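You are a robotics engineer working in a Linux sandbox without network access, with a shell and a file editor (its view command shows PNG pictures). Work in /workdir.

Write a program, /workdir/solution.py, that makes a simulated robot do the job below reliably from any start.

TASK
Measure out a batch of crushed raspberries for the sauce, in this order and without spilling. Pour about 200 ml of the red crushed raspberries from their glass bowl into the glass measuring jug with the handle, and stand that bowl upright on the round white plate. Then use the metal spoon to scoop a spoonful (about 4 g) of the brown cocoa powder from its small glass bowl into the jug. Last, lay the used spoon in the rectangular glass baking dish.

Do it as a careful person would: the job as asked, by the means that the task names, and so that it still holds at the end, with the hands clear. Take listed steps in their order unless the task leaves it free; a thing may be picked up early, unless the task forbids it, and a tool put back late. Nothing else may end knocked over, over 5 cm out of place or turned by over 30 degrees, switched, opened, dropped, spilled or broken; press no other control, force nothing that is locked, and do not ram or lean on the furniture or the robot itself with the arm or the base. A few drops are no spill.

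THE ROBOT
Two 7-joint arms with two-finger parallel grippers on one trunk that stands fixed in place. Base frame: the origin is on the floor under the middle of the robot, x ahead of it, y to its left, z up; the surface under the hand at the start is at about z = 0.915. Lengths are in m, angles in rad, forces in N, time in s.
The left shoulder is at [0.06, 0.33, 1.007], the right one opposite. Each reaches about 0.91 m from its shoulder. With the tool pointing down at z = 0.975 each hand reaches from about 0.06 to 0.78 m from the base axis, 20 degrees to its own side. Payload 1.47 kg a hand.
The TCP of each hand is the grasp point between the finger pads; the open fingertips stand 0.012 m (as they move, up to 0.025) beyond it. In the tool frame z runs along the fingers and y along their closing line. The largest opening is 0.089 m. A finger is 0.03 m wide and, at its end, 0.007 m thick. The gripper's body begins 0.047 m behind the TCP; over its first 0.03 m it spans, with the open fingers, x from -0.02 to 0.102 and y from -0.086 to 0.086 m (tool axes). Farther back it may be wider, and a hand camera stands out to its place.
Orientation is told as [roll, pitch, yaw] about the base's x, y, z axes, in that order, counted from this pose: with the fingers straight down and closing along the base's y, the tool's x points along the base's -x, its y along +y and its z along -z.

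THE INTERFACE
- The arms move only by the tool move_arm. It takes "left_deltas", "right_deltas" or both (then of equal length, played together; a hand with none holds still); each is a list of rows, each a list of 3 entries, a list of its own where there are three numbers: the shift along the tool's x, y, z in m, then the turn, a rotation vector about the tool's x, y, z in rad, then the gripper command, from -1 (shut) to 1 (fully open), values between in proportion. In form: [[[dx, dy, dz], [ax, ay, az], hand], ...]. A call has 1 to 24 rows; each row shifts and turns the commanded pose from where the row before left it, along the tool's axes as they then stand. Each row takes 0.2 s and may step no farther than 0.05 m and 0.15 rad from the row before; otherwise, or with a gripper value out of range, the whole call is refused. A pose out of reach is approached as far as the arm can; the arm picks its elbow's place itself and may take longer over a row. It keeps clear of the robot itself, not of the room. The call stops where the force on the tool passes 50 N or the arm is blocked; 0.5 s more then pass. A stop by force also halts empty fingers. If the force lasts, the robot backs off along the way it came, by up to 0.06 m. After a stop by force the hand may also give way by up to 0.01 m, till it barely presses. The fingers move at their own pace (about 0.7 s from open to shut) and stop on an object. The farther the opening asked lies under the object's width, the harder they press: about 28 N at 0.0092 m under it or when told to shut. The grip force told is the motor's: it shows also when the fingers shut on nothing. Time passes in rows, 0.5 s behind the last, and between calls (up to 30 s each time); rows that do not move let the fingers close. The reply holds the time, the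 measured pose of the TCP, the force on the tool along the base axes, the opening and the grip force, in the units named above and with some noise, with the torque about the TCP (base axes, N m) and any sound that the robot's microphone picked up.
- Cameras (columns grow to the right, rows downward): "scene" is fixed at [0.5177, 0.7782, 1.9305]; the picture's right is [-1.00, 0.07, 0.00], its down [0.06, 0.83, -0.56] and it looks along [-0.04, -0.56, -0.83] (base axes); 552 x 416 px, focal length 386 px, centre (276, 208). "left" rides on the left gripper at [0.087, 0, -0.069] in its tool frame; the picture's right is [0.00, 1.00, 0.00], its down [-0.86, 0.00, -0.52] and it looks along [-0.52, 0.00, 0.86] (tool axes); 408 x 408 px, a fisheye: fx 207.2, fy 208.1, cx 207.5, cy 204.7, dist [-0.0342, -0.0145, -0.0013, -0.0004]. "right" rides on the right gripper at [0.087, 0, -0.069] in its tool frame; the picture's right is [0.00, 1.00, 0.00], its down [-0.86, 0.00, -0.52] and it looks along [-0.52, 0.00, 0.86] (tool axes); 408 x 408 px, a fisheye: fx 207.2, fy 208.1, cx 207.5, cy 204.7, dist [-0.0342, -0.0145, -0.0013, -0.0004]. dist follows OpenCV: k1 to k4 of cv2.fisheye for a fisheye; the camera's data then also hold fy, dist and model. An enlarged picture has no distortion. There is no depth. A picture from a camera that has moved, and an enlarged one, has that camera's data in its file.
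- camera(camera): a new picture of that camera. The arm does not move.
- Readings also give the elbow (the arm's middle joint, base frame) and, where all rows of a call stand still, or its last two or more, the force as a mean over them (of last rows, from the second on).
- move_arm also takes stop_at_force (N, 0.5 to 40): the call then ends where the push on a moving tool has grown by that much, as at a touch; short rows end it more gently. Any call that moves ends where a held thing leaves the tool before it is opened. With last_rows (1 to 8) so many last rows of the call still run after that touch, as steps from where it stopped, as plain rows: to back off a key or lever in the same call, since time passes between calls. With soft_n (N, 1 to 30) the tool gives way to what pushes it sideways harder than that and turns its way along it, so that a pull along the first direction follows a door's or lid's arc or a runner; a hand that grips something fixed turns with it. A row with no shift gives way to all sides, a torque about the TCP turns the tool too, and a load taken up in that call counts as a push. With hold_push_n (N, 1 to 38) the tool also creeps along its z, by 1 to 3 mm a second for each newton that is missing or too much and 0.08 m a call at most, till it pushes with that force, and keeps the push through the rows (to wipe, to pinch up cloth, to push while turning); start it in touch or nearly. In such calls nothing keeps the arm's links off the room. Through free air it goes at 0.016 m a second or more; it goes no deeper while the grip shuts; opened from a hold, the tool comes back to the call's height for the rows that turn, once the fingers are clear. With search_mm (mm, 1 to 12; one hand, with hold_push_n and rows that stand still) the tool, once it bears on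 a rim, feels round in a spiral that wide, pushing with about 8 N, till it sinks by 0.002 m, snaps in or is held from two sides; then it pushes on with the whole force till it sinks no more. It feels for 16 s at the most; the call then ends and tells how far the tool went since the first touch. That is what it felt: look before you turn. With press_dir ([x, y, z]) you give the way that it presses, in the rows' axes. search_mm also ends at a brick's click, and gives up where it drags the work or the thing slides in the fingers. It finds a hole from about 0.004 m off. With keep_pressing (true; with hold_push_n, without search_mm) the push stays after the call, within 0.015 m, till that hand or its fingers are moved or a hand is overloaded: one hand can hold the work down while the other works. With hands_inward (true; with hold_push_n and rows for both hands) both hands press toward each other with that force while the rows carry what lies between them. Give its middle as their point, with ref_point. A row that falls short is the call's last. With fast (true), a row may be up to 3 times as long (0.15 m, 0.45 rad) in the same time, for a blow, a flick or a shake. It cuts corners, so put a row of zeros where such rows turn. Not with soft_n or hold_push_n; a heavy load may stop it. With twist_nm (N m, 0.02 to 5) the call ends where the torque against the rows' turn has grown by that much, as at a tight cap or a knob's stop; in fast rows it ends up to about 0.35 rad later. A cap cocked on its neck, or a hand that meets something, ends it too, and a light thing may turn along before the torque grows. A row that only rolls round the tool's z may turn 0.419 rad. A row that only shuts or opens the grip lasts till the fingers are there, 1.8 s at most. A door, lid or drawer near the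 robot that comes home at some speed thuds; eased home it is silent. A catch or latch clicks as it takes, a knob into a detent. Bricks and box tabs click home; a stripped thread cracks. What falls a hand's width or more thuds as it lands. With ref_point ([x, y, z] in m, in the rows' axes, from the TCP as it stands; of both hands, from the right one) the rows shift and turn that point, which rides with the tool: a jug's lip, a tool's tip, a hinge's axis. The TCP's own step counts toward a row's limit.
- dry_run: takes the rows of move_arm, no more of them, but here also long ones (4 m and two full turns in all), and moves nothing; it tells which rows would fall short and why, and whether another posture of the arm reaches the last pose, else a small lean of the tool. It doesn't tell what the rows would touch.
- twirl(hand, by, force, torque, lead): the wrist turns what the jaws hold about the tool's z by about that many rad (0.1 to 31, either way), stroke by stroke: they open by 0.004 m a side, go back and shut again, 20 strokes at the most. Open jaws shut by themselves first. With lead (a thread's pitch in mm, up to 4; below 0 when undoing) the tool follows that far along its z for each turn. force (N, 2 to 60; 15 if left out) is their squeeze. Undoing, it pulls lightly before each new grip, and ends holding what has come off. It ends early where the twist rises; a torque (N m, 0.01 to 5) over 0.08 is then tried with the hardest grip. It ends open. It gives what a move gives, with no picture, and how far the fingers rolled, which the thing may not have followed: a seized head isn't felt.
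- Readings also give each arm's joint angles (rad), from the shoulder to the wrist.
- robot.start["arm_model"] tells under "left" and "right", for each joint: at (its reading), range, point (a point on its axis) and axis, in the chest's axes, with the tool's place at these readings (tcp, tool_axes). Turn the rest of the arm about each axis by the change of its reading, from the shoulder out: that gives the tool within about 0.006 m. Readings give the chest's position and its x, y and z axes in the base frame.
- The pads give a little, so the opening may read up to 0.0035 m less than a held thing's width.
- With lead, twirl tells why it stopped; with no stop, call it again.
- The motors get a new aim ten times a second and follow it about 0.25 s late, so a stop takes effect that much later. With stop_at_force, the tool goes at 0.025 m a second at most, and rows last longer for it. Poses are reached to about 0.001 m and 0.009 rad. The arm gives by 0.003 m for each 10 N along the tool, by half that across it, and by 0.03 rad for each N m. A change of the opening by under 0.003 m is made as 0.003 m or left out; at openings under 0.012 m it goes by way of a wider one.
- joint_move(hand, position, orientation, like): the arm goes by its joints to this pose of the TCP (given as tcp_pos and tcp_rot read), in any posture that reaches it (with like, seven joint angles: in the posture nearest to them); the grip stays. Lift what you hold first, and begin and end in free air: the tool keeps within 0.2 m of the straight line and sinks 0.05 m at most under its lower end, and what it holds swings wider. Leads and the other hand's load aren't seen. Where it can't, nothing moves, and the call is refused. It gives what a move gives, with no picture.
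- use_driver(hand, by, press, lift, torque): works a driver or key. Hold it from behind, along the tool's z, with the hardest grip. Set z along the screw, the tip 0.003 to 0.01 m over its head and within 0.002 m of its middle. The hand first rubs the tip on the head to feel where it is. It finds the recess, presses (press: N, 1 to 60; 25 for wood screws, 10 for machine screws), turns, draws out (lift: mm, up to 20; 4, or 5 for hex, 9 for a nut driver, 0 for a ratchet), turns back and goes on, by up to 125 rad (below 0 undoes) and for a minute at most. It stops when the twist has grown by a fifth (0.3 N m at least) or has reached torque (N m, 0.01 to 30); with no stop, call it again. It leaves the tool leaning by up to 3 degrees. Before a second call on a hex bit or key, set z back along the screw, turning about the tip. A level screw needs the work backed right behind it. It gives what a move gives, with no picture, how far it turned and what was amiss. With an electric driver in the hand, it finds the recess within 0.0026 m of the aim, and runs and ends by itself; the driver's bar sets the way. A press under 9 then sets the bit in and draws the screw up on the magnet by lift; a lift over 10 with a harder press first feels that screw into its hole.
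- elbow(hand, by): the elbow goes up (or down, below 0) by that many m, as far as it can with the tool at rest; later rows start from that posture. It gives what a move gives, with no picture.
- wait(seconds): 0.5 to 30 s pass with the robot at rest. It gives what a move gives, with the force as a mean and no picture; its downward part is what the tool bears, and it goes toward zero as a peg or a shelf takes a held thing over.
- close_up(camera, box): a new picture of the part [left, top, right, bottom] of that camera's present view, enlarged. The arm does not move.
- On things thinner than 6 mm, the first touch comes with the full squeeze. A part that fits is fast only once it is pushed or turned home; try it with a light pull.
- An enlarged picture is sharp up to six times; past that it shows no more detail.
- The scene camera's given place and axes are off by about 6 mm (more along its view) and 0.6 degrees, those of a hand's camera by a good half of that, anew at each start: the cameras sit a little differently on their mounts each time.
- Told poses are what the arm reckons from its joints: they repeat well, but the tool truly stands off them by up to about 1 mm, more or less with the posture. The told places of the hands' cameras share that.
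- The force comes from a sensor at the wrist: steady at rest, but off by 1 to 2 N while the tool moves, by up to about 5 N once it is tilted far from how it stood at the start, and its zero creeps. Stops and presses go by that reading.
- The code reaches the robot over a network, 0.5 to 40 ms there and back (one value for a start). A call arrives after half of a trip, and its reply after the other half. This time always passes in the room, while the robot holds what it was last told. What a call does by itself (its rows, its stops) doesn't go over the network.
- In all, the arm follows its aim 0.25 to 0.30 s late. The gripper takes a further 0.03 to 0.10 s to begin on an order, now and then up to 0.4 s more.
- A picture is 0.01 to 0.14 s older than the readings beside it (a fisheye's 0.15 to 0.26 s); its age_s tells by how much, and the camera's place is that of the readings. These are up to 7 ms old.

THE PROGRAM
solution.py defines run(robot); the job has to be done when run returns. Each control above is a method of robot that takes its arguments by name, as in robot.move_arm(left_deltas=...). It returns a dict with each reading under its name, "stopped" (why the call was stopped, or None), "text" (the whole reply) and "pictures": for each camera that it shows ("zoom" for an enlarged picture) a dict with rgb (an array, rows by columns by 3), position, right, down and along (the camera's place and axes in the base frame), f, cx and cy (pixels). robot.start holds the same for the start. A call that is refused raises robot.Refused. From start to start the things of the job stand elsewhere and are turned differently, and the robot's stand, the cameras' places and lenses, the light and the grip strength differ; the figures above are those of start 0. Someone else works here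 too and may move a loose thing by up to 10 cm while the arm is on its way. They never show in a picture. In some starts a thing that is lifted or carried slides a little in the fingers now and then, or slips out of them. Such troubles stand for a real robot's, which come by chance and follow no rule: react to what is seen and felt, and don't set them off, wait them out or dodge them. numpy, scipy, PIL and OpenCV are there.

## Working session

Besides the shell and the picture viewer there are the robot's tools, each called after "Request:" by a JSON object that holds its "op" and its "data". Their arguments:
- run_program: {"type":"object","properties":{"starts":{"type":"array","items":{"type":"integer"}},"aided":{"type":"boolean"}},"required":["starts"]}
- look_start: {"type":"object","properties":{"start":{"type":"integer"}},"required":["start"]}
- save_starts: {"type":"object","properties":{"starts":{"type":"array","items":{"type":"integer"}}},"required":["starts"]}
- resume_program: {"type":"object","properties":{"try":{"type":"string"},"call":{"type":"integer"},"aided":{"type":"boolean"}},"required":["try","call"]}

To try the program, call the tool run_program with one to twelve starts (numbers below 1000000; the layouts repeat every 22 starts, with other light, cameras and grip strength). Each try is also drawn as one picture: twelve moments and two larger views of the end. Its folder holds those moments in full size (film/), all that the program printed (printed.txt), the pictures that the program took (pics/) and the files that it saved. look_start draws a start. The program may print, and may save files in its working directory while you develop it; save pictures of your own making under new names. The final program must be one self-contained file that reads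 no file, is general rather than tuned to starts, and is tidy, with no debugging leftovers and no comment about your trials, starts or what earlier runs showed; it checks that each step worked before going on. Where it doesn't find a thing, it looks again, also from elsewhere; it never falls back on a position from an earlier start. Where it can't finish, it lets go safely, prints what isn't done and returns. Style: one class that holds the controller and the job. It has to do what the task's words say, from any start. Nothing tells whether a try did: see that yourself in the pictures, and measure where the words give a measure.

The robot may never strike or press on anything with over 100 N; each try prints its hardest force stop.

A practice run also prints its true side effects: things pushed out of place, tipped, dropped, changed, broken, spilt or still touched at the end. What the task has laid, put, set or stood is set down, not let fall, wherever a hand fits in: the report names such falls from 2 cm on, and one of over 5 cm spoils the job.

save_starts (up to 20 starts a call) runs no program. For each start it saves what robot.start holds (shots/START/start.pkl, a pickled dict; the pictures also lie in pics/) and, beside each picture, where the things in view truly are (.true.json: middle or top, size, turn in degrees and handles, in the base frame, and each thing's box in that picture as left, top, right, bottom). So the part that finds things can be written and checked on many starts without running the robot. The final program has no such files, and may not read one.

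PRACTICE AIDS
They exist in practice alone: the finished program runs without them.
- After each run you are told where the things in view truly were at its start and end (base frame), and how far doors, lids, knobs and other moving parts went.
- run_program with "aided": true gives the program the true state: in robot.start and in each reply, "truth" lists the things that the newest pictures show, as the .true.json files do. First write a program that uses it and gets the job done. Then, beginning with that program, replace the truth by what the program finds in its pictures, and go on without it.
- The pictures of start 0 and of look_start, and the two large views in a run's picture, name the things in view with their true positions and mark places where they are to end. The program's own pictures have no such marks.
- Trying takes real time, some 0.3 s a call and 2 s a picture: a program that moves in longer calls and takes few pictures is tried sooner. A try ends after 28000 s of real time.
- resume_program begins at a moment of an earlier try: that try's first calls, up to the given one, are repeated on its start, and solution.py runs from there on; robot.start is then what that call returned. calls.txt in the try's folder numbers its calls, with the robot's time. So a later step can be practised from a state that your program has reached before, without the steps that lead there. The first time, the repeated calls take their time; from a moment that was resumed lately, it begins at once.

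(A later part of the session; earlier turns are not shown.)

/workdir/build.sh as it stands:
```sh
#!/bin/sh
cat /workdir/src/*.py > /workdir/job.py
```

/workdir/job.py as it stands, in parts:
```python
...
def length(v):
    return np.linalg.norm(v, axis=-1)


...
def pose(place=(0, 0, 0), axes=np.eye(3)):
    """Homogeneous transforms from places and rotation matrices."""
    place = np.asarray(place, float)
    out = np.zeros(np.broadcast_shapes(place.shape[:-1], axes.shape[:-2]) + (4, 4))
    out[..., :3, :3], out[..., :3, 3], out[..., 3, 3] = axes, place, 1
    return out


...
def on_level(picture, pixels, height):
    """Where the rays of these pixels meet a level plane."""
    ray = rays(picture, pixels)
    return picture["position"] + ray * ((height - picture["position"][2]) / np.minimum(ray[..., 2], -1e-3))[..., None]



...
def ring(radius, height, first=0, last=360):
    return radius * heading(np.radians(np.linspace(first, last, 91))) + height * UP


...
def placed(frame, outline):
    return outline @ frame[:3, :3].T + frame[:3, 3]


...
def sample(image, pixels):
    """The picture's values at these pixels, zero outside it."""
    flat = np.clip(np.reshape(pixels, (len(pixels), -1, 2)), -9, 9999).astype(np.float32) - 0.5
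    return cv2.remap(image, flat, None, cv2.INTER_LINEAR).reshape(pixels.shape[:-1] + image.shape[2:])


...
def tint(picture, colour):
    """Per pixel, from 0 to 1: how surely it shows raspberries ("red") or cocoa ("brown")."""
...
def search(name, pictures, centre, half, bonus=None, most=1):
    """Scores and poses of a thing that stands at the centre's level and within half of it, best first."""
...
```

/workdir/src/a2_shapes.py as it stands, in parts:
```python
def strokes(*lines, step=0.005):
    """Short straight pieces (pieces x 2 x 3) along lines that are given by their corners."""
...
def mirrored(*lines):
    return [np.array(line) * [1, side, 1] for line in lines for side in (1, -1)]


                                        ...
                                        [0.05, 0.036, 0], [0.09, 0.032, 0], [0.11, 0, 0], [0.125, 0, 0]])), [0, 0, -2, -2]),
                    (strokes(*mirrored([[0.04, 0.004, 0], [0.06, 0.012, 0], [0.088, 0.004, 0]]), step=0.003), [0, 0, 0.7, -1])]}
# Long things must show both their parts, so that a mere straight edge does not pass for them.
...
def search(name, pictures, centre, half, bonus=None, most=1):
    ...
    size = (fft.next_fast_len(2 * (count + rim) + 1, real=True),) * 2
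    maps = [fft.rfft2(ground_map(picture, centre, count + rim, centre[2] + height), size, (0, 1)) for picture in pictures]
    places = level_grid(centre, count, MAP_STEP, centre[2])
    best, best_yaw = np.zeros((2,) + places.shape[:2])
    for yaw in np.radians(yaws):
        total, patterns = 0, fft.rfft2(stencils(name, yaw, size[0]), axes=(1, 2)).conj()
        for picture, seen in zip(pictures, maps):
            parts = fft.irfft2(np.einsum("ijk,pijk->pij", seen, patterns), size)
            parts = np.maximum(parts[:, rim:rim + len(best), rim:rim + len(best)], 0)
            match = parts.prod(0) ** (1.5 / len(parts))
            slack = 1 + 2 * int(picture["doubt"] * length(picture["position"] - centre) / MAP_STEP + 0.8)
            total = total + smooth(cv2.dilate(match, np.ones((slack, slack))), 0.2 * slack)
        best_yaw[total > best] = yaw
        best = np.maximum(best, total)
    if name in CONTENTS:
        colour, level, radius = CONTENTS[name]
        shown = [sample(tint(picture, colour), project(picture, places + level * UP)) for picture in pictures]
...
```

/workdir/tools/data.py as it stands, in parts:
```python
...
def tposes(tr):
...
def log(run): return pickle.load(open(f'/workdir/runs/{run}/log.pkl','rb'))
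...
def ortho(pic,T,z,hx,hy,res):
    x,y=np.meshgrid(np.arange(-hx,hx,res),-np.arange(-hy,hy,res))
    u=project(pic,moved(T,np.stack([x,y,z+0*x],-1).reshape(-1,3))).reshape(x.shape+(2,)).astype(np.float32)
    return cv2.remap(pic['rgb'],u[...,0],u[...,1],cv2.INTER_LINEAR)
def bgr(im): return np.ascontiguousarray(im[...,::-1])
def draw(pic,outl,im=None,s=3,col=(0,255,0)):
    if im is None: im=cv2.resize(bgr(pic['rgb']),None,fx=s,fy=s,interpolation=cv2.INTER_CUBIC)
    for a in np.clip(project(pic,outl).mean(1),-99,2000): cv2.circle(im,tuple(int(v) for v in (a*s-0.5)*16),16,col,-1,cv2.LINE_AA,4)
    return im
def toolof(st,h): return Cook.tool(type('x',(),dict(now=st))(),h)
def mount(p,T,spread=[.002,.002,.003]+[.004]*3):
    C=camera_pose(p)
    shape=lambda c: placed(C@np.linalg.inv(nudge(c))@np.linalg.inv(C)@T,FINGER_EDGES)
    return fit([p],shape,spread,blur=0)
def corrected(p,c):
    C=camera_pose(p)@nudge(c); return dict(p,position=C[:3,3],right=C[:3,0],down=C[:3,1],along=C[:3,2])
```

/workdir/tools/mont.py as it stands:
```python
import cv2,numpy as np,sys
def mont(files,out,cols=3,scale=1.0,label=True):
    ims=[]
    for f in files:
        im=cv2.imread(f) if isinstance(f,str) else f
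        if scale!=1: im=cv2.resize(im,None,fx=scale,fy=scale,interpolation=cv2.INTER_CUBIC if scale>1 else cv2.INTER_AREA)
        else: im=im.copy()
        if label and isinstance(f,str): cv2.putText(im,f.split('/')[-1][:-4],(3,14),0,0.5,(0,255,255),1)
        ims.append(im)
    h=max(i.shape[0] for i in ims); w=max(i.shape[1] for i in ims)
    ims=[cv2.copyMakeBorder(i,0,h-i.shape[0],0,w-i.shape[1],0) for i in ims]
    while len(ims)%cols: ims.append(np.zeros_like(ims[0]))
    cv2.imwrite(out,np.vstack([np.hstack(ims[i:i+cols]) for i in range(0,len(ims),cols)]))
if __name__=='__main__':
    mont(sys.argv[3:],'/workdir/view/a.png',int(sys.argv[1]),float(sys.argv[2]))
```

```bash
cd /workdir/tools && cat > t21.py <<'E'
from data import *
ims=[]
for n in (123,126,127,130,142):
    L=log(f'024_start{n}'); P=[e for e in L if e['tag'] in('base','side')]; tp=tposes(P[-1]['truth'])
    pics=[dict(e['pic'],doubt=0.01) if e['cam']=='scene' else dict(corrected(e['pic'],mount(dict((f:=[x for x in L if x['tag']=='start' and x['cam']==e['cam']][0])['pic']),toolof(f['state'],e['cam']))[0]),doubt=0.005,opening=0.0) for e in P]
    F=search('spoon',pics,np.array([0.5,-0.05,0.924]),0.68,None,4)
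    row=[]
    for s,T in F:
        if length(T[:2,3]-tp['spoon'][:2,3])<0.09 and len(row): continue
        print(n,round(s,2),T[:2,3])
        row.append(np.hstack([bgr(ortho(p,T,0,0.14,0.06,0.001)) for p in pics]))
    ims+=row[:3]
mont(ims,'/workdir/view/a.png',1,0.9)
E
python t21.py
```

```text
123 1.16 [ 0.512 -0.323]
123 1.06 [0.608 0.499]
123 0.87 [ 0.596 -0.566]
123 0.8 [0.656 0.514]
126 1.85 [ 0.548 -0.44 ]
126 1.14 [ 0.617 -0.512]
126 0.89 [1.007 0.097]
126 0.79 [0.959 0.238]
127 1.35 [ 0.464 -0.395]
127 1.01 [ 0.962 -0.08 ]
127 1.0 [0.617 0.415]
127 0.83 [0.668 0.421]
130 2.71 [ 0.644 -0.389]
130 1.07 [0.638 0.445]
130 0.97 [ 0.677 -0.614]
130 0.84 [0.587 0.439]
142 1.15 [ 0.131 -0.617]
142 1.15 [ 0.716 -0.347]
142 0.92 [ 0.773 -0.119]
142 0.88 [0.887 0.133]
```

View /workdir/view/a.png

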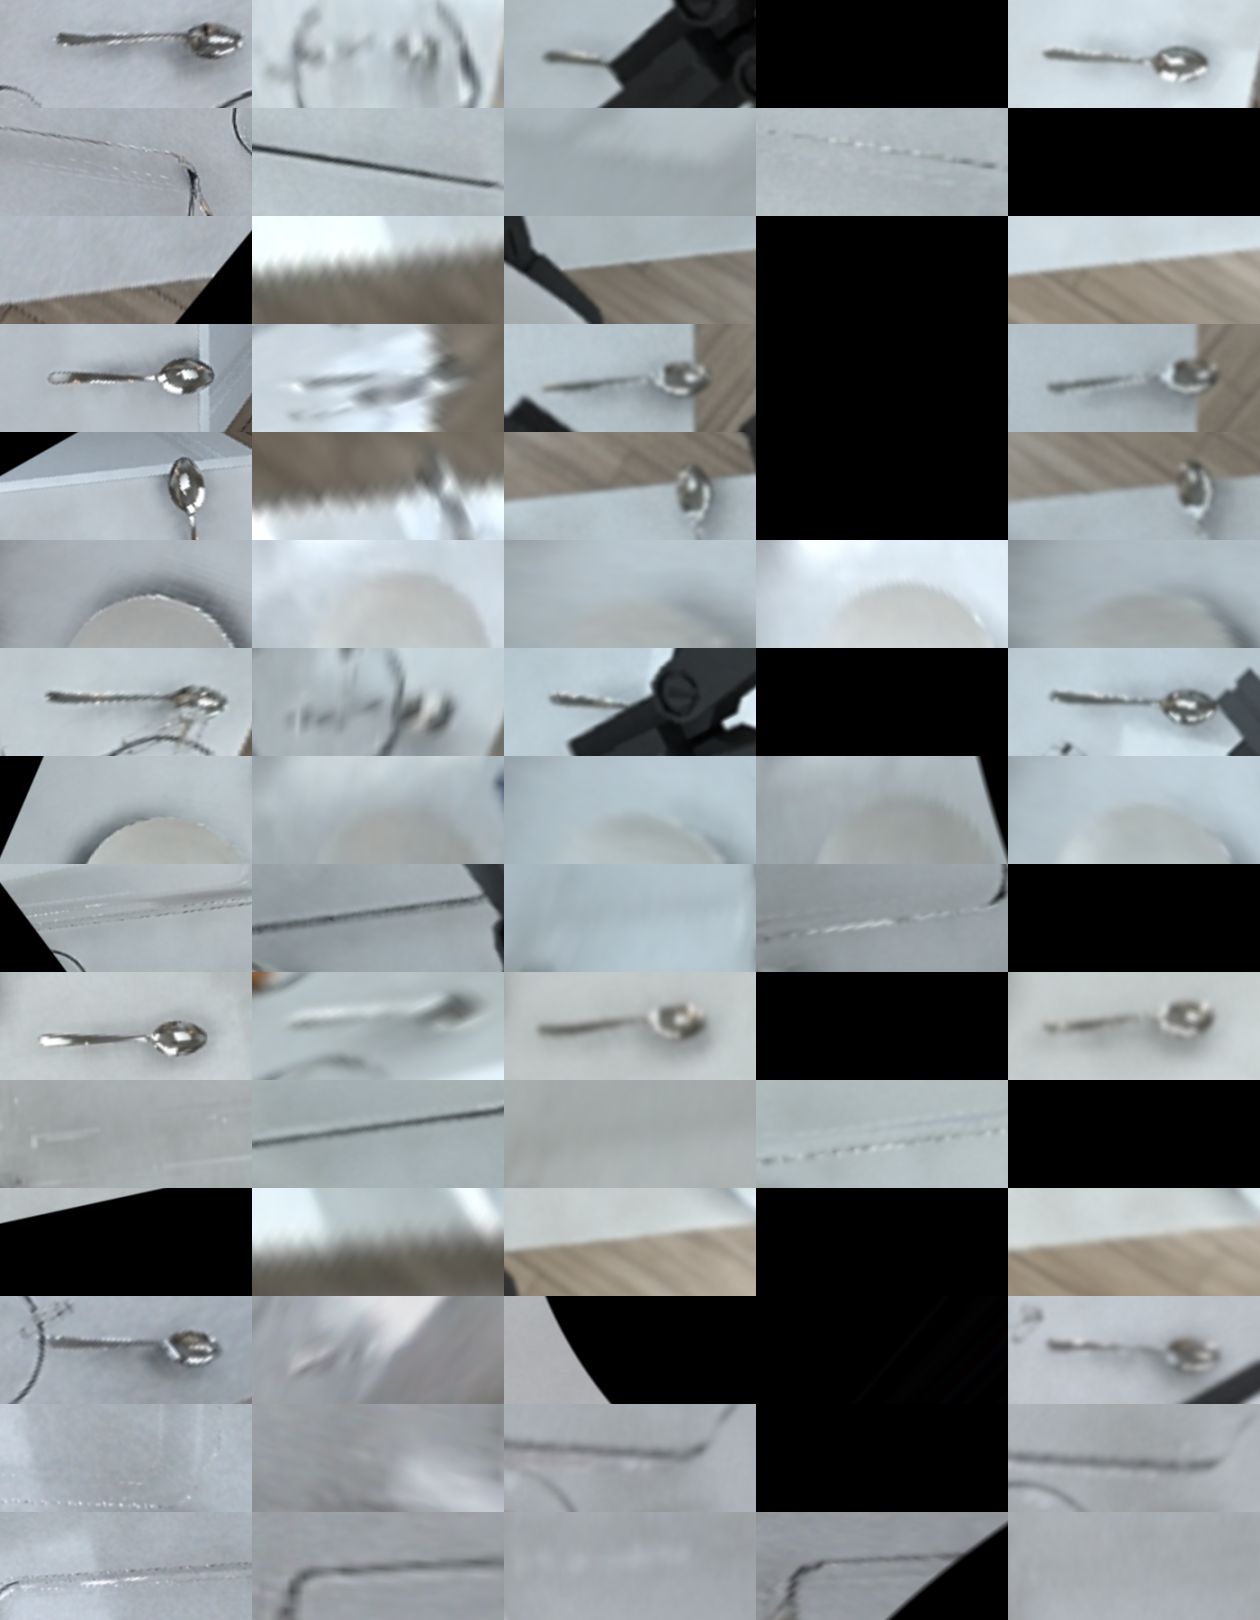

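```bash
cd /workdir && python - <<'E'
s=open('src/a2_shapes.py').read()
s=s.replace('''(strokes(*mirrored([[0.04, 0.004, 0], [0.06, 0.012, 0], [0.088, 0.004, 0]]), step=0.003), [0, 0, 0.7, -1])]}''','''(strokes(*mirrored([[0.04, 0.006, 0], [0.06, 0.014, 0], [0.085, 0.008, 0]], [[0.045, 0.002, 0], [0.08, 0.004, 0]]),
                             step=0.003), [0, 0, 1.8, -1])]}''')
s=s.replace('''            parts = np.maximum(parts[:, rim:rim + len(best), rim:rim + len(best)], 0)''','''            parts[1:] -= 0.9 * (name == "spoon")
            parts = np.clip(parts[:, rim:rim + len(best), rim:rim + len(best)], 0, 1.2)''')
open('src/a2_shapes.py','w').write(s)
E
./build.sh; cd tools; time OMP_NUM_THREADS=1 python t18.py spoon
```

```text
121 | spoon 0 1.73/0.69 6 y1 
122 | spoon 0 1.93/0.76 4 y-3 
123 | spoon 0 1.25/0.43 11 y5 
124 | spoon 0 1.32/0.62 9 y-1 
125 | spoon 0 1.65/0.58 2 y0 
126 | spoon 0 1.88/1.31 1 y-2 
127 | spoon 0 1.11/0.59 4 y5 
128 | spoon 0 2.07/0.45 3 y0 
129 | spoon 0 2.15/0.78 3 y-4 
130 | spoon 0 2.81/0.64 5 y-1 
142 | spoon 0 1.26/0.88 1 y6 
real	0m30.733s
user	0m54.481s
sys	0m1.189s
```

```bash
cd /workdir/tools && cat > t22.py <<'E'
from data import *
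M=pickle.load(open('/tmp/mounts.pkl','rb')); ims=[]
def redges(p,pix,nr):
    t=tint(p,'red'); return np.maximum(sample(t,pix-1.0*nr*p['sg'])-sample(t,pix+1.0*nr*p['sg']),0)*3
for n in list(range(121,131))+[142]:
    pics=[]
    for e in log(f'024_start{n}'):
        if e['tag'] in('n_bowl','z_bowl'):
            p=corrected(e['pic'],M[n,e['cam']]/1000); T=tposes(e['truth'])['bowl']
            if p['f']/length(p['position']-T[:3,3])<900: continue
            d,s=fit([p],lambda d:placed(pose([*d,0])@T,OUTLINES['bowl']),[.002,.002]); p['position']=p['position']-[*d,0]; p['sg']=1; pics.append(p)
    def resp(p,pix,nr):
        P=on_level(p,pix,0.915+0.078); open_=length(P[...,:2]-T[:2,3])<0.081
        return np.abs(sample(tint(p,'red'),pix-nr)-sample(tint(p,'red'),pix+nr))*3*open_
    sh=lambda d:placed(T,strokes(ring(1,0),step=0.08)*(0.068+d[1])+(0.036+d[0])*UP)
    d,s=fit(pics,sh,[.004,.004],blur=0.0004,response=resp)
    print(n,len(pics),((d+[.036,.068])*1000).round(1),s.round(2))
    for p in pics[:4]:
        if len(ims)<12: ims.append(draw(p,sh(d),s=1))
mont(ims,'/workdir/view/a.png',4,0.8)
E
python t22.py
```

```text
121 4 [31.1 73.4] [1.11 1.11 0.93 1.52]
122 4 [31.3 73. ] [1.21 1.16 0.89 1.31]
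123 4 [32.3 72.5] [0.82 1.02 0.72 0.88]
124 4 [30.3 74. ] [0.8  1.12 0.48 1.68]
125 4 [30.4 73.3] [1.01 1.23 0.17 1.47]
126 4 [32.2 72.8] [1.06 1.09 0.78 1.46]
127 4 [31.6 72.9] [0.68 1.05 0.79 1.12]
128 4 [32.2 72.6] [0.84 0.99 1.01 0.48]
129 4 [32.4 72.5] [1.04 1.05 0.88 1.36]
130 4 [31.1 73.6] [1.09 1.08 0.88 1.25]
142 4 [32.1 72.8] [1.21 0.56 0.69 1.02]
```

View /workdir/view/a.png

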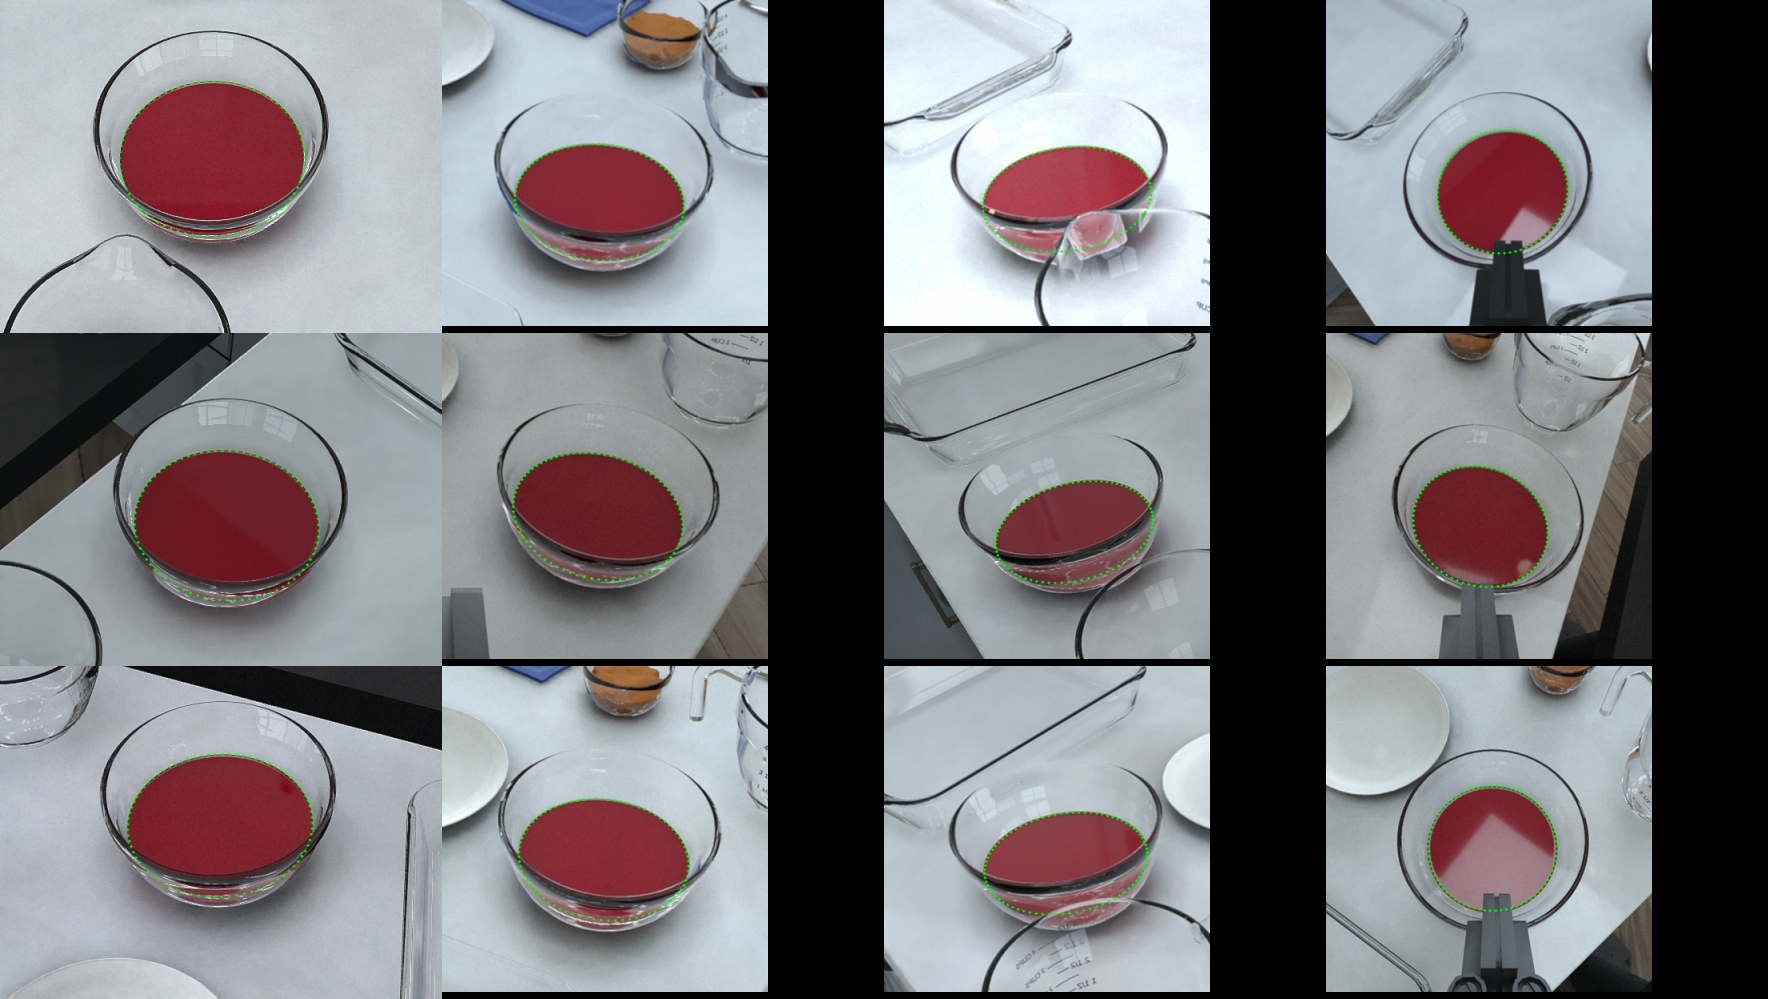

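```bash
cd /workdir && ls && cat build.sh && wc -l src/* && cat src/a1_head.py
```

```text
__pycache__
build.sh
dev.py
job.py
kin.py
lib.py
pics
runs
shots
solution.py
src
start0
tools
view
#!/bin/sh
cat /workdir/src/*.py > /workdir/job.py
  137 src/a1_head.py
  249 src/a2_shapes.py
  256 src/b_motion.py
   94 src/c1_look.py
  162 src/c2_plan.py
  898 total
"""Pour 200 ml of raspberries into the jug, add a spoonful of cocoa, and put bowl and spoon away."""
import cv2
import numpy as np
from scipy import fft, ndimage
from scipy.spatial.transform import Rotation

HANDS = ("left", "right")
CAMERAS = HANDS + ("scene",)
AHEAD, ACROSS, UP = np.eye(3)
COMPASS = np.radians(np.arange(0, 360, 15))
TOOL_DOWN = np.diag([-1.0, 1.0, -1.0])
COUNTER = 0.915

# Postures from which a hand's camera looks across the counter, down on its own side, and ahead.
LOOKOUTS = np.array([[-1.31, -0.39, 0, 1.9, 1.25, 2.19, -1.7], [0.37, -1.11, 0.07, 2.17, -0.65, 1.47, 0.62]])

# Sizes of the round things: radius and height of the rim.
ROUND = {"bowl": (0.0875, 0.079), "jug": (0.076, 0.115), "cocoa": (0.048, 0.051), "plate": (0.099, 0.020)}
DISH_HALF, DISH_FLOOR, DISH_HEIGHT = np.array([0.195, 0.12]), np.array([0.145, 0.095]), 0.052

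# Balls (x, y, z, radius in the thing's own frame) that cover the lamp, the bowl and the spoon.
LAMP_BALLS = np.array([[0, 0, -0.04, 0.09], [-0.04, 0.02, 0.43, 0.05], [-0.085, 0.08, 0.425, 0.07]]
                      + [[0, 0, z, 0.03] for z in np.arange(0.06, 0.45, 0.045)])
BOWL_BALLS = np.array([[0.06 * np.cos(a), 0.06 * np.sin(a), 0.052, 0.028] for a in np.arange(8) * np.pi / 4]
                      + [[0.035 * np.cos(a), 0.035 * np.sin(a), 0.025, 0.026] for a in np.arange(4) * np.pi / 2])
SPOON_BALLS = np.array([[0.085, 0, 0.002, 0.011], [0.06, 0.009, 0, 0.011], [0.06, -0.009, 0, 0.011],
                        [-0.05, 0, -0.004, 0.006], [-0.09, 0, -0.006, 0.006]])
SPOON_TIP, SPOON_HEAD = np.array([0.095, 0, 0.003]), np.array([0.063, 0, 0.003])

# The hand's camera in the tool frame: place, and the picture's right, down and view axes as columns.
LENS = np.array([0.0875, 0.0, -0.0694])
LENS_AXES = np.array([[0.0, -0.8566, -0.516], [1.0, 0.0, 0.0], [0.0, -0.516, 0.8566]])

# Balls (x, y, z, radius in the tool frame) that cover the gripper's body, its camera and the wrist.
HAND_BALLS = np.array([[0, y, -0.067, 0.022] for y in (-0.05, -0.025, 0, 0.025, 0.05)]
                      + [[0, y, -0.11, 0.038] for y in (-0.025, 0.025)]
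                      + [[-0.035, 0, -0.115, 0.026], [0.087, 0, -0.076, 0.028], [0.05, 0, -0.11, 0.018],
                         [0, 0, -0.16, 0.045], [0, 0, -0.21, 0.05], [0, 0, -0.26, 0.058]])


def length(v):
    return np.linalg.norm(v, axis=-1)


def unit(v):
    v = np.asarray(v, float)
    return v / np.maximum(length(v), 1e-12)[..., None]


def heading(angle):
    """Level unit vectors at these angles from the base's x."""
    return np.stack([np.cos(angle), np.sin(angle), np.zeros_like(angle, float)], -1)


def bearing(v):
    return np.arctan2(v[..., 1], v[..., 0])


def wrap(angle):
    return (angle + np.pi) % (2 * np.pi) - np.pi


def turn(axis, angle):
    """Rotation matrices about an axis; both may be arrays."""
    vector = unit(axis) * np.asarray(angle, float)[..., None]
    return Rotation.from_rotvec(vector.reshape(-1, 3)).as_matrix().reshape(vector.shape + (3,))


def turn_vector(matrix):
    return Rotation.from_matrix(matrix.reshape(-1, 3, 3)).as_rotvec().reshape(matrix.shape[:-1])


def pose(place=(0, 0, 0), axes=np.eye(3)):
    """Homogeneous transforms from places and rotation matrices."""
    place = np.asarray(place, float)
    out = np.zeros(np.broadcast_shapes(place.shape[:-1], axes.shape[:-2]) + (4, 4))
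    out[..., :3, :3], out[..., :3, 3], out[..., 3, 3] = axes, place, 1
    return out


def spun(axis, angle):
    return pose(axes=turn(axis, angle))


def moved(frame, points):
    """Points given in a frame, expressed in that frame's parent."""
    return np.asarray(points) @ np.swapaxes(frame[..., :3, :3], -1, -2) + (
        frame[..., None, :3, 3] if np.ndim(points) > 1 else frame[..., :3, 3])


def between(a, b, share):
    """The pose that lies this share of the way from a to b."""
    vector = turn_vector(b[..., :3, :3] @ np.swapaxes(a[..., :3, :3], -1, -2))
    return pose(a[..., :3, 3] + share * (b[..., :3, 3] - a[..., :3, 3]),
                turn(vector, share * length(vector)) @ a[..., :3, :3])


def tool_axes(along, closing):
    along = unit(along)
    closing = unit(closing - along * np.sum(closing * along, -1)[..., None])
    return np.stack([np.cross(closing, along), closing, along], -1)


def project(picture, points):
    """Pixels at which points of the base frame appear."""
    offset = np.asarray(points, float) - picture["position"]
    x, y, z = offset @ picture["right"], offset @ picture["down"], offset @ picture["along"]
    if picture.get("model") == "fisheye":
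        radius = np.hypot(x, y) + 1e-12
        angle = np.minimum(np.arctan2(radius, z), 1.4)
        scale = angle * np.polyval([*picture["dist"][::-1], 1], angle ** 2) / radius
    else:
        scale = 1 / np.maximum(z, 1e-4)
    return np.stack([picture["cx"] + picture["f"] * x * scale,
                     picture["cy"] + picture.get("fy", picture["f"]) * y * scale], -1)


def rays(picture, pixels):
    pixels = np.asarray(pixels, float)
    x = (pixels[..., 0] - picture["cx"]) / picture["f"]
    y = (pixels[..., 1] - picture["cy"]) / picture.get("fy", picture["f"])
    z = np.ones_like(x)
    if picture.get("model") == "fisheye":
        bent = np.clip(np.hypot(x, y), 1e-9, 1.2)
        angle = bent
        for _ in range(10):
            angle = bent / np.polyval([*picture["dist"][::-1], 1], angle ** 2)
        z = np.hypot(x, y) / np.tan(angle)
    return unit(x[..., None] * picture["right"] + y[..., None] * picture["down"] + z[..., None] * picture["along"])


def on_level(picture, pixels, height):
    """Where the rays of these pixels meet a level plane."""
    ray = rays(picture, pixels)
    return picture["position"] + ray * ((height - picture["position"][2]) / np.minimum(ray[..., 2], -1e-3))[..., None]
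```

```bash
cd /workdir && cat src/a2_shapes.py
```

```text
def strokes(*lines, step=0.005):
    """Short straight pieces (pieces x 2 x 3) along lines that are given by their corners."""
    pieces = []
    for corners in map(np.array, lines):
        run = np.r_[0, np.cumsum(length(np.diff(corners, axis=0)))]
        marks = np.linspace(0, run[-1], 1 + max(1, round(run[-1] / step)))
        points = np.stack([np.interp(marks, run, column) for column in corners.T], 1)
        pieces.append(np.stack([points[:-1], points[1:]], 1))
    return np.concatenate(pieces)


def ring(radius, height, first=0, last=360):
    return radius * heading(np.radians(np.linspace(first, last, 91))) + height * UP


def mirrored(*lines):
    return [np.array(line) * [1, side, 1] for line in lines for side in (1, -1)]


# The edges by which each thing is known, in its own frame.
DISH_EDGE = np.array([[0, 0.117, 0.05], [0.138, 0.117, 0.05], [0.155, 0.110, 0.05], [0.166, 0.096, 0.05],
                      [0.172, 0.080, 0.05], [0.189, 0.063, 0.05], [0.192, 0.052, 0.05], [0.192, 0, 0.05]])
SPOON_EDGE = np.array([[-94, 0, -7], [-92, 4.5, -7], [-85, 6, -7], [-60, 5.5, -5], [-20, 4.3, 1], [20, 3.2, 7],
                       [30, 3.5, 6], [34, 7, 4], [39, 13, 4], [48, 17.5, 4], [60, 19.3, 4], [72, 18, 4], [83, 14, 4],
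                       [91, 8, 4], [95, 0, 4]]) / 1000
OUTLINES = {
    "bowl": strokes(ring(0.0875, 0.078)),
    "cocoa": strokes(ring(0.0483, 0.05), step=0.004),
    "plate": strokes(ring(0.0995, 0.019)),
    "jug": strokes(ring(0.0755, 0.112, 45, 315), *mirrored(
        [[0.053, 0.053, 0.112], [0.068, 0.034, 0.112], [0.084, 0.012, 0.112], [0.087, 0, 0.112]],
        [[-0.08, 0.006, 0.103], [-0.114, 0.006, 0.103], [-0.124, 0.006, 0.09], [-0.12, 0.006, 0.045]])),
    "dish": strokes(*mirrored(DISH_EDGE, DISH_EDGE * [-1, 1, 1], [[0.168, 0, 0.05], [0.168, 0.07, 0.05]],
                              [[-0.168, 0, 0.05], [-0.168, 0.07, 0.05]]), step=0.008),
    "spoon": strokes(*mirrored(SPOON_EDGE), step=0.004),
    "lamp": strokes(ring(0.07, 0.012), [[0, 0, 0.03], [0, 0, 0.39], [-0.015, 0.009, 0.425], [-0.07, 0.04, 0.447]],
                    [[-0.049, 0.06, 0.449], [-0.102, 0.043, 0.45], [-0.12, 0.10, 0.402], [-0.068, 0.116, 0.40],
                     [-0.049, 0.06, 0.449]], step=0.008)}
# Lines in or round each thing, with weights for a ground map's layers: the last two are roughness and colour.
GROUND = {"plate": [(strokes(ring(0.03, 0), ring(0.07, 0)), [0, 0, -1, -1])],
          "lamp": [(strokes(ring(0.045, 0)), [0, 0, -0.5, -1])],
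          "dish": [(strokes(*mirrored([[-0.12, 0.02, 0], [0.12, 0.02, 0]], [[-0.12, 0.07, 0], [0.12, 0.07, 0]])), [0, 0, -1, -1]),
                   (OUTLINES["dish"], [0, 0, 0, -0.5])],
          "spoon": [(strokes(*mirrored([[-0.125, 0, 0], [-0.108, 0, 0], [-0.1, 0.022, 0], [0.015, 0.022, 0],
                                        [0.05, 0.036, 0], [0.09, 0.032, 0], [0.11, 0, 0], [0.125, 0, 0]])), [0, 0, -2, -2]),
                    (strokes(*mirrored([[0.04, 0.006, 0], [0.06, 0.014, 0], [0.085, 0.008, 0]], [[0.045, 0.002, 0], [0.08, 0.004, 0]]),
                             step=0.003), [0, 0, 1.8, -1])]}
# Long things must show both their parts, so that a mere straight edge does not pass for them.
PARTS = {"spoon": lambda x: x > 0.03, "dish": lambda x: np.abs(x) > 0.138}
# The height at which each thing's outline is sought, and at which turns (degrees).
SEARCH = {"bowl": (0.078, [0]), "cocoa": (0.05, [0]), "plate": (0.019, [0]), "jug": (0.112, range(0, 360, 15)),
          "lamp": (0.012, [0]), "dish": (0.05, range(0, 180, 4)), "spoon": (0.002, range(0, 360, 6))}
MAP_STEP = 0.003
# Colour, height and radius of what lies in the bowls.
CONTENTS = {"bowl": ("red", 0.028, 0.045), "cocoa": ("brown", 0.026, 0.03)}
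# The edges of the fully open fingers as their own camera sees them, in the tool frame.
FINGER_EDGES = strokes(*mirrored([[-0.015, 0.0445, -0.026], [-0.015, 0.0445, 0.0105], [0.015, 0.0445, 0.0105],
                                  [0.015, 0.0515, 0.0105], [0.015, 0.0535, -0.006]]), step=0.002)


def placed(frame, outline):
    return outline @ frame[:3, :3].T + frame[:3, 3]


def nudge(change):
    """The small transform of a shift and a rotation vector."""
    return pose(change[:3], Rotation.from_rotvec(change[3:]).as_matrix())


def camera_pose(picture):
    return pose(picture["position"], np.transpose([picture["right"], picture["down"], picture["along"]]))


def sample(image, pixels):
    """The picture's values at these pixels, zero outside it."""
    flat = np.clip(np.reshape(pixels, (len(pixels), -1, 2)), -9, 9999).astype(np.float32) - 0.5
    return cv2.remap(image, flat, None, cv2.INTER_LINEAR).reshape(pixels.shape[:-1] + image.shape[2:])


def smooth(image, pixels):
    return cv2.GaussianBlur(image, (0, 0), pixels)


def grain(picture):
    """Edge directions as vectors at the doubled angle; faint edges count nearly as much as strong ones."""
    if "grain" not in picture:
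        light = smooth(np.log(picture["rgb"].astype(np.float32) + 30), 0.7)
        x, y = (cv2.Sobel(light, cv2.CV_32F, *order, scale=1 / 8) for order in ((1, 0), (0, 1)))
        power = (x * x + y * y).mean(2)
        floor = 4 * np.quantile(smooth(power, 1)[picture["rgb"].max(2) > 25], 0.3) + 1e-6
        vectors = smooth(np.dstack([(x * x - y * y).mean(2), (2 * x * y).mean(2)]), 0.9)
        picture["grain"] = vectors / (smooth(power, 2.5) + 0.5 * smooth(power, 0.9) + floor)[..., None] * 1.5
        picture["grain"][own_hand(picture)] = 0
    return picture["grain"]


def own_hand(picture):
    """Where a hand's camera may see no more than its own gripper."""
    rows, columns = np.indices(picture["rgb"].shape[:2])
    if picture.get("opening") is None:
        return rows < 0
    ray = rays(picture, np.dstack([columns, rows]) + 0.5) @ camera_pose(picture)[:3, :3] @ LENS_AXES.T
    side, ahead = np.moveaxis(LENS[1:] + ray[..., 1:] * ((LENS[0] - 0.015) / np.maximum(-ray[..., :1], 1e-3)), 2, 0)
    out = np.abs(side) - picture["opening"] / 2
    return (ahead < -0.035) | ((ahead < 0.031) & (out > -0.01) & (out < 0.014 + 0.3 * (0.025 - ahead)))

def doubled(normals):
    x, y = np.moveaxis(normals, -1, 0)
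    return np.stack([x * x - y * y, 2 * x * y], -1)


def crossing(picture, outline):
    """The middle of each piece in the picture, and its normal there."""
    ends = project(picture, outline)
    return ends.mean(-2), unit(ends[..., 1, ::-1] - ends[..., 0, ::-1]) * [1, -1]


def edges(picture, pixels, normals):
    """How well the picture's edges at these pixels agree with the normals."""
    return np.sum(sample(grain(picture), pixels) * doubled(normals), -1)


def fit(pictures, shape, spread, blur=0.0018, response=edges):
    """The change, within some spreads of zero, at which shape(change) lies best on the pictures' edges.

    Gives that change and the mean response along the shape for each picture.
    """
    random, spread = np.random.default_rng(0), np.array(spread, float)
    best = np.zeros(len(spread))
    for share in (1, 0.25):
        outlines = np.array([shape((best + 0.01 * step) * spread) for step in np.eye(len(best) + 1)[:, 1:]])
        profiles = []
        for picture in pictures:
            middles, normals = crossing(picture, outlines)
            slopes = 100 * np.sum((middles[1:] - middles[0]) * normals[0], -1)
            scale = picture["f"] / length(outlines[0].mean((0, 1)) - picture["position"])
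            least = max(blur * scale, picture.get("doubt", 0) * picture["f"], 0.5)
            reach = min(3 * share * np.quantile(length(slopes.T), 0.8) + 3 * least, 250)
            offsets = np.linspace(-reach, reach, 161)
            table = response(picture, middles[0, :, None] + offsets[:, None] * normals[0, :, None], normals[0, :, None])
            profiles.append((table, slopes * 80 / reach, least * 80 / reach))

        def merits(trials, width):
            out = []
            for table, slopes, least in profiles:
                soft = ndimage.gaussian_filter1d(table, max(least, 0.25 * np.median(length(slopes.T * width))))
                at = np.clip(80 + trials @ slopes, 0, 159.99)
                rows, low = np.arange(len(table)), at.astype(int)
                out.append((soft[rows, low] * (low + 1 - at) + soft[rows, low + 1] * (at - low)).mean(1))
            return np.array(out)

        step, width = np.zeros(len(best)), share * np.eye(len(best))
        for count in (1500, 500, 400, 300, 300, 300):
            trials = step + random.normal(size=(count, len(best))) @ width.T
            merit = merits(trials, np.sqrt(np.sum(width ** 2, 1)) / 2).sum(0) - 0.004 * np.sum((best + trials) ** 2, 1)
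            elite = trials[np.argsort(-merit)[:20]]
            step = elite[:6].mean(0)
            width = np.linalg.cholesky(np.atleast_2d(np.cov(elite.T)) + 0.08 * width @ width.T)
        best = best + step
    return best * spread, merits(step[None], 0)[:, 0]


def tint(picture, colour):
    """Per pixel, from 0 to 1: how surely it shows raspberries ("red") or cocoa ("brown")."""
    if colour not in picture:
        red, green, blue = np.moveaxis(smooth(picture["rgb"].astype(np.float32), 0.6), 2, 0)
        warm = np.clip(((red - np.minimum(green, blue)) / (red + 20) - 0.17) / 0.2, 0, 1)
        yellow = (green - blue) / np.maximum(red - blue, 1)
        picture["red"] = warm * np.clip((0.2 - yellow) / 0.1, 0, 1)
        picture["brown"] = warm ** 2 * np.clip((0.25 - np.abs(yellow - 0.45)) / 0.08, 0, 1)
    return picture[colour]


def level_grid(centre, count, step, height):
    x, y = np.meshgrid(*[np.arange(-count, count + 1) * step] * 2)
    return np.dstack([centre[0] + x, centre[1] + y, np.full_like(x, height)])


def clutter(picture):
    """Two values per pixel, from 0 to 1: how rough or dark it is beside the plain counter, and how colourful."""
    if "clutter" not in picture:
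        rgb = smooth(picture["rgb"].astype(np.float32), 0.7)
        pale = np.median(rgb[rgb.mean(2) >= np.quantile(rgb.mean(2), 0.75)], 0)
        shade = np.log((rgb + 10) / (pale + 10))
        light = shade.mean(2)
        rough = np.maximum((-light - 0.5) / 0.3, (np.hypot(*np.gradient(light)) - 0.02) / 0.05)
        colourful = cv2.dilate((np.ptp(shade, axis=2) - 0.25) / 0.2, np.ones((3, 3)))
        picture["clutter"] = np.clip(np.dstack([rough, colourful]), 0, 1) * ~own_hand(picture)[..., None]
    return picture["clutter"]


def ground_map(picture, centre, count, height):
    """The picture's edge directions and its clutter, laid onto a level plane."""
    pixels = project(picture, level_grid(centre, count, MAP_STEP, height)).astype(np.float32)
    seen = sample(grain(picture), pixels)
    angle = np.arctan2(seen[..., 1], seen[..., 0]) / 2
    normal = np.dstack([np.cos(angle), np.sin(angle)])
    turned = np.dstack([np.sum(np.gradient(pixels, axis=axis) * normal, 2) for axis in (1, 0)])
    directions = doubled(unit(turned)) * np.minimum(length(seen), 1.2)[..., None]
    return np.dstack([directions, sample(clutter(picture), pixels)]).astype(np.float32)


def stencils(name, yaw, size):
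    """What a ground map shows of a thing at its origin, turned by the yaw: one pattern for each of its parts."""
    out = np.zeros((1 + (name in PARTS), size, size, 4), np.float32)
    outline = OUTLINES[name][np.abs(OUTLINES[name][..., 2] - SEARCH[name][0]).max(1) < 0.011]
    for pieces, weights in [(outline, None)] + GROUND.get(name, []):
        part = PARTS.get(name, np.zeros_like)(pieces[:, 0, 0]).astype(int)
        pieces = placed(spun(UP, yaw), pieces)[..., :2]
        if weights is None:
            weights = np.c_[-doubled(unit(pieces[:, 1] - pieces[:, 0])), np.zeros((len(part), 2))]
        column, row = np.round(pieces.mean(1) / MAP_STEP).astype(int).T
        np.add.at(out, (part, row, column), weights / np.bincount(part)[part, None])
    return out


def search(name, pictures, centre, half, bonus=None, most=1):
    """Scores and poses of a thing that stands at the centre's level and within half of it, best first."""
    height, yaws = SEARCH[name]
    rim, count = int((length(OUTLINES[name][..., :2]).max() + 0.035) / MAP_STEP), int(half / MAP_STEP)
    size = (fft.next_fast_len(2 * (count + rim) + 1, real=True),) * 2
    maps = [fft.rfft2(ground_map(picture, centre, count + rim, centre[2] + height), size, (0, 1)) for picture in pictures]
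    places = level_grid(centre, count, MAP_STEP, centre[2])
    best, best_yaw = np.zeros((2,) + places.shape[:2])
    for yaw in np.radians(yaws):
        total, patterns = 0, fft.rfft2(stencils(name, yaw, size[0]), axes=(1, 2)).conj()
        for picture, seen in zip(pictures, maps):
            parts = fft.irfft2(np.einsum("ijk,pijk->pij", seen, patterns), size)
            parts[1:] -= 0.9 * (name == "spoon")
            parts = np.clip(parts[:, rim:rim + len(best), rim:rim + len(best)], 0, 1.2)
            match = parts.prod(0) ** (1.5 / len(parts))
            slack = 1 + 2 * int(picture["doubt"] * length(picture["position"] - centre) / MAP_STEP + 0.8)
            total = total + smooth(cv2.dilate(match, np.ones((slack, slack))), 0.2 * slack)
        best_yaw[total > best] = yaw
        best = np.maximum(best, total)
    if name in CONTENTS:
        colour, level, radius = CONTENTS[name]
        shown = [sample(tint(picture, colour), project(picture, places + level * UP)) for picture in pictures]
        best *= 0.1 + smooth(np.max(shown, 0), 0.6 * radius / MAP_STEP)
    if bonus:
        best *= bonus(places)
    found = []
    for _ in range(most):
        at = np.unravel_index(best.argmax(), best.shape)
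        found.append((best[at], pose(places[at], turn(UP, best_yaw[at]))))
        best[length(places - places[at]) < 0.05] = -1
    return found
```

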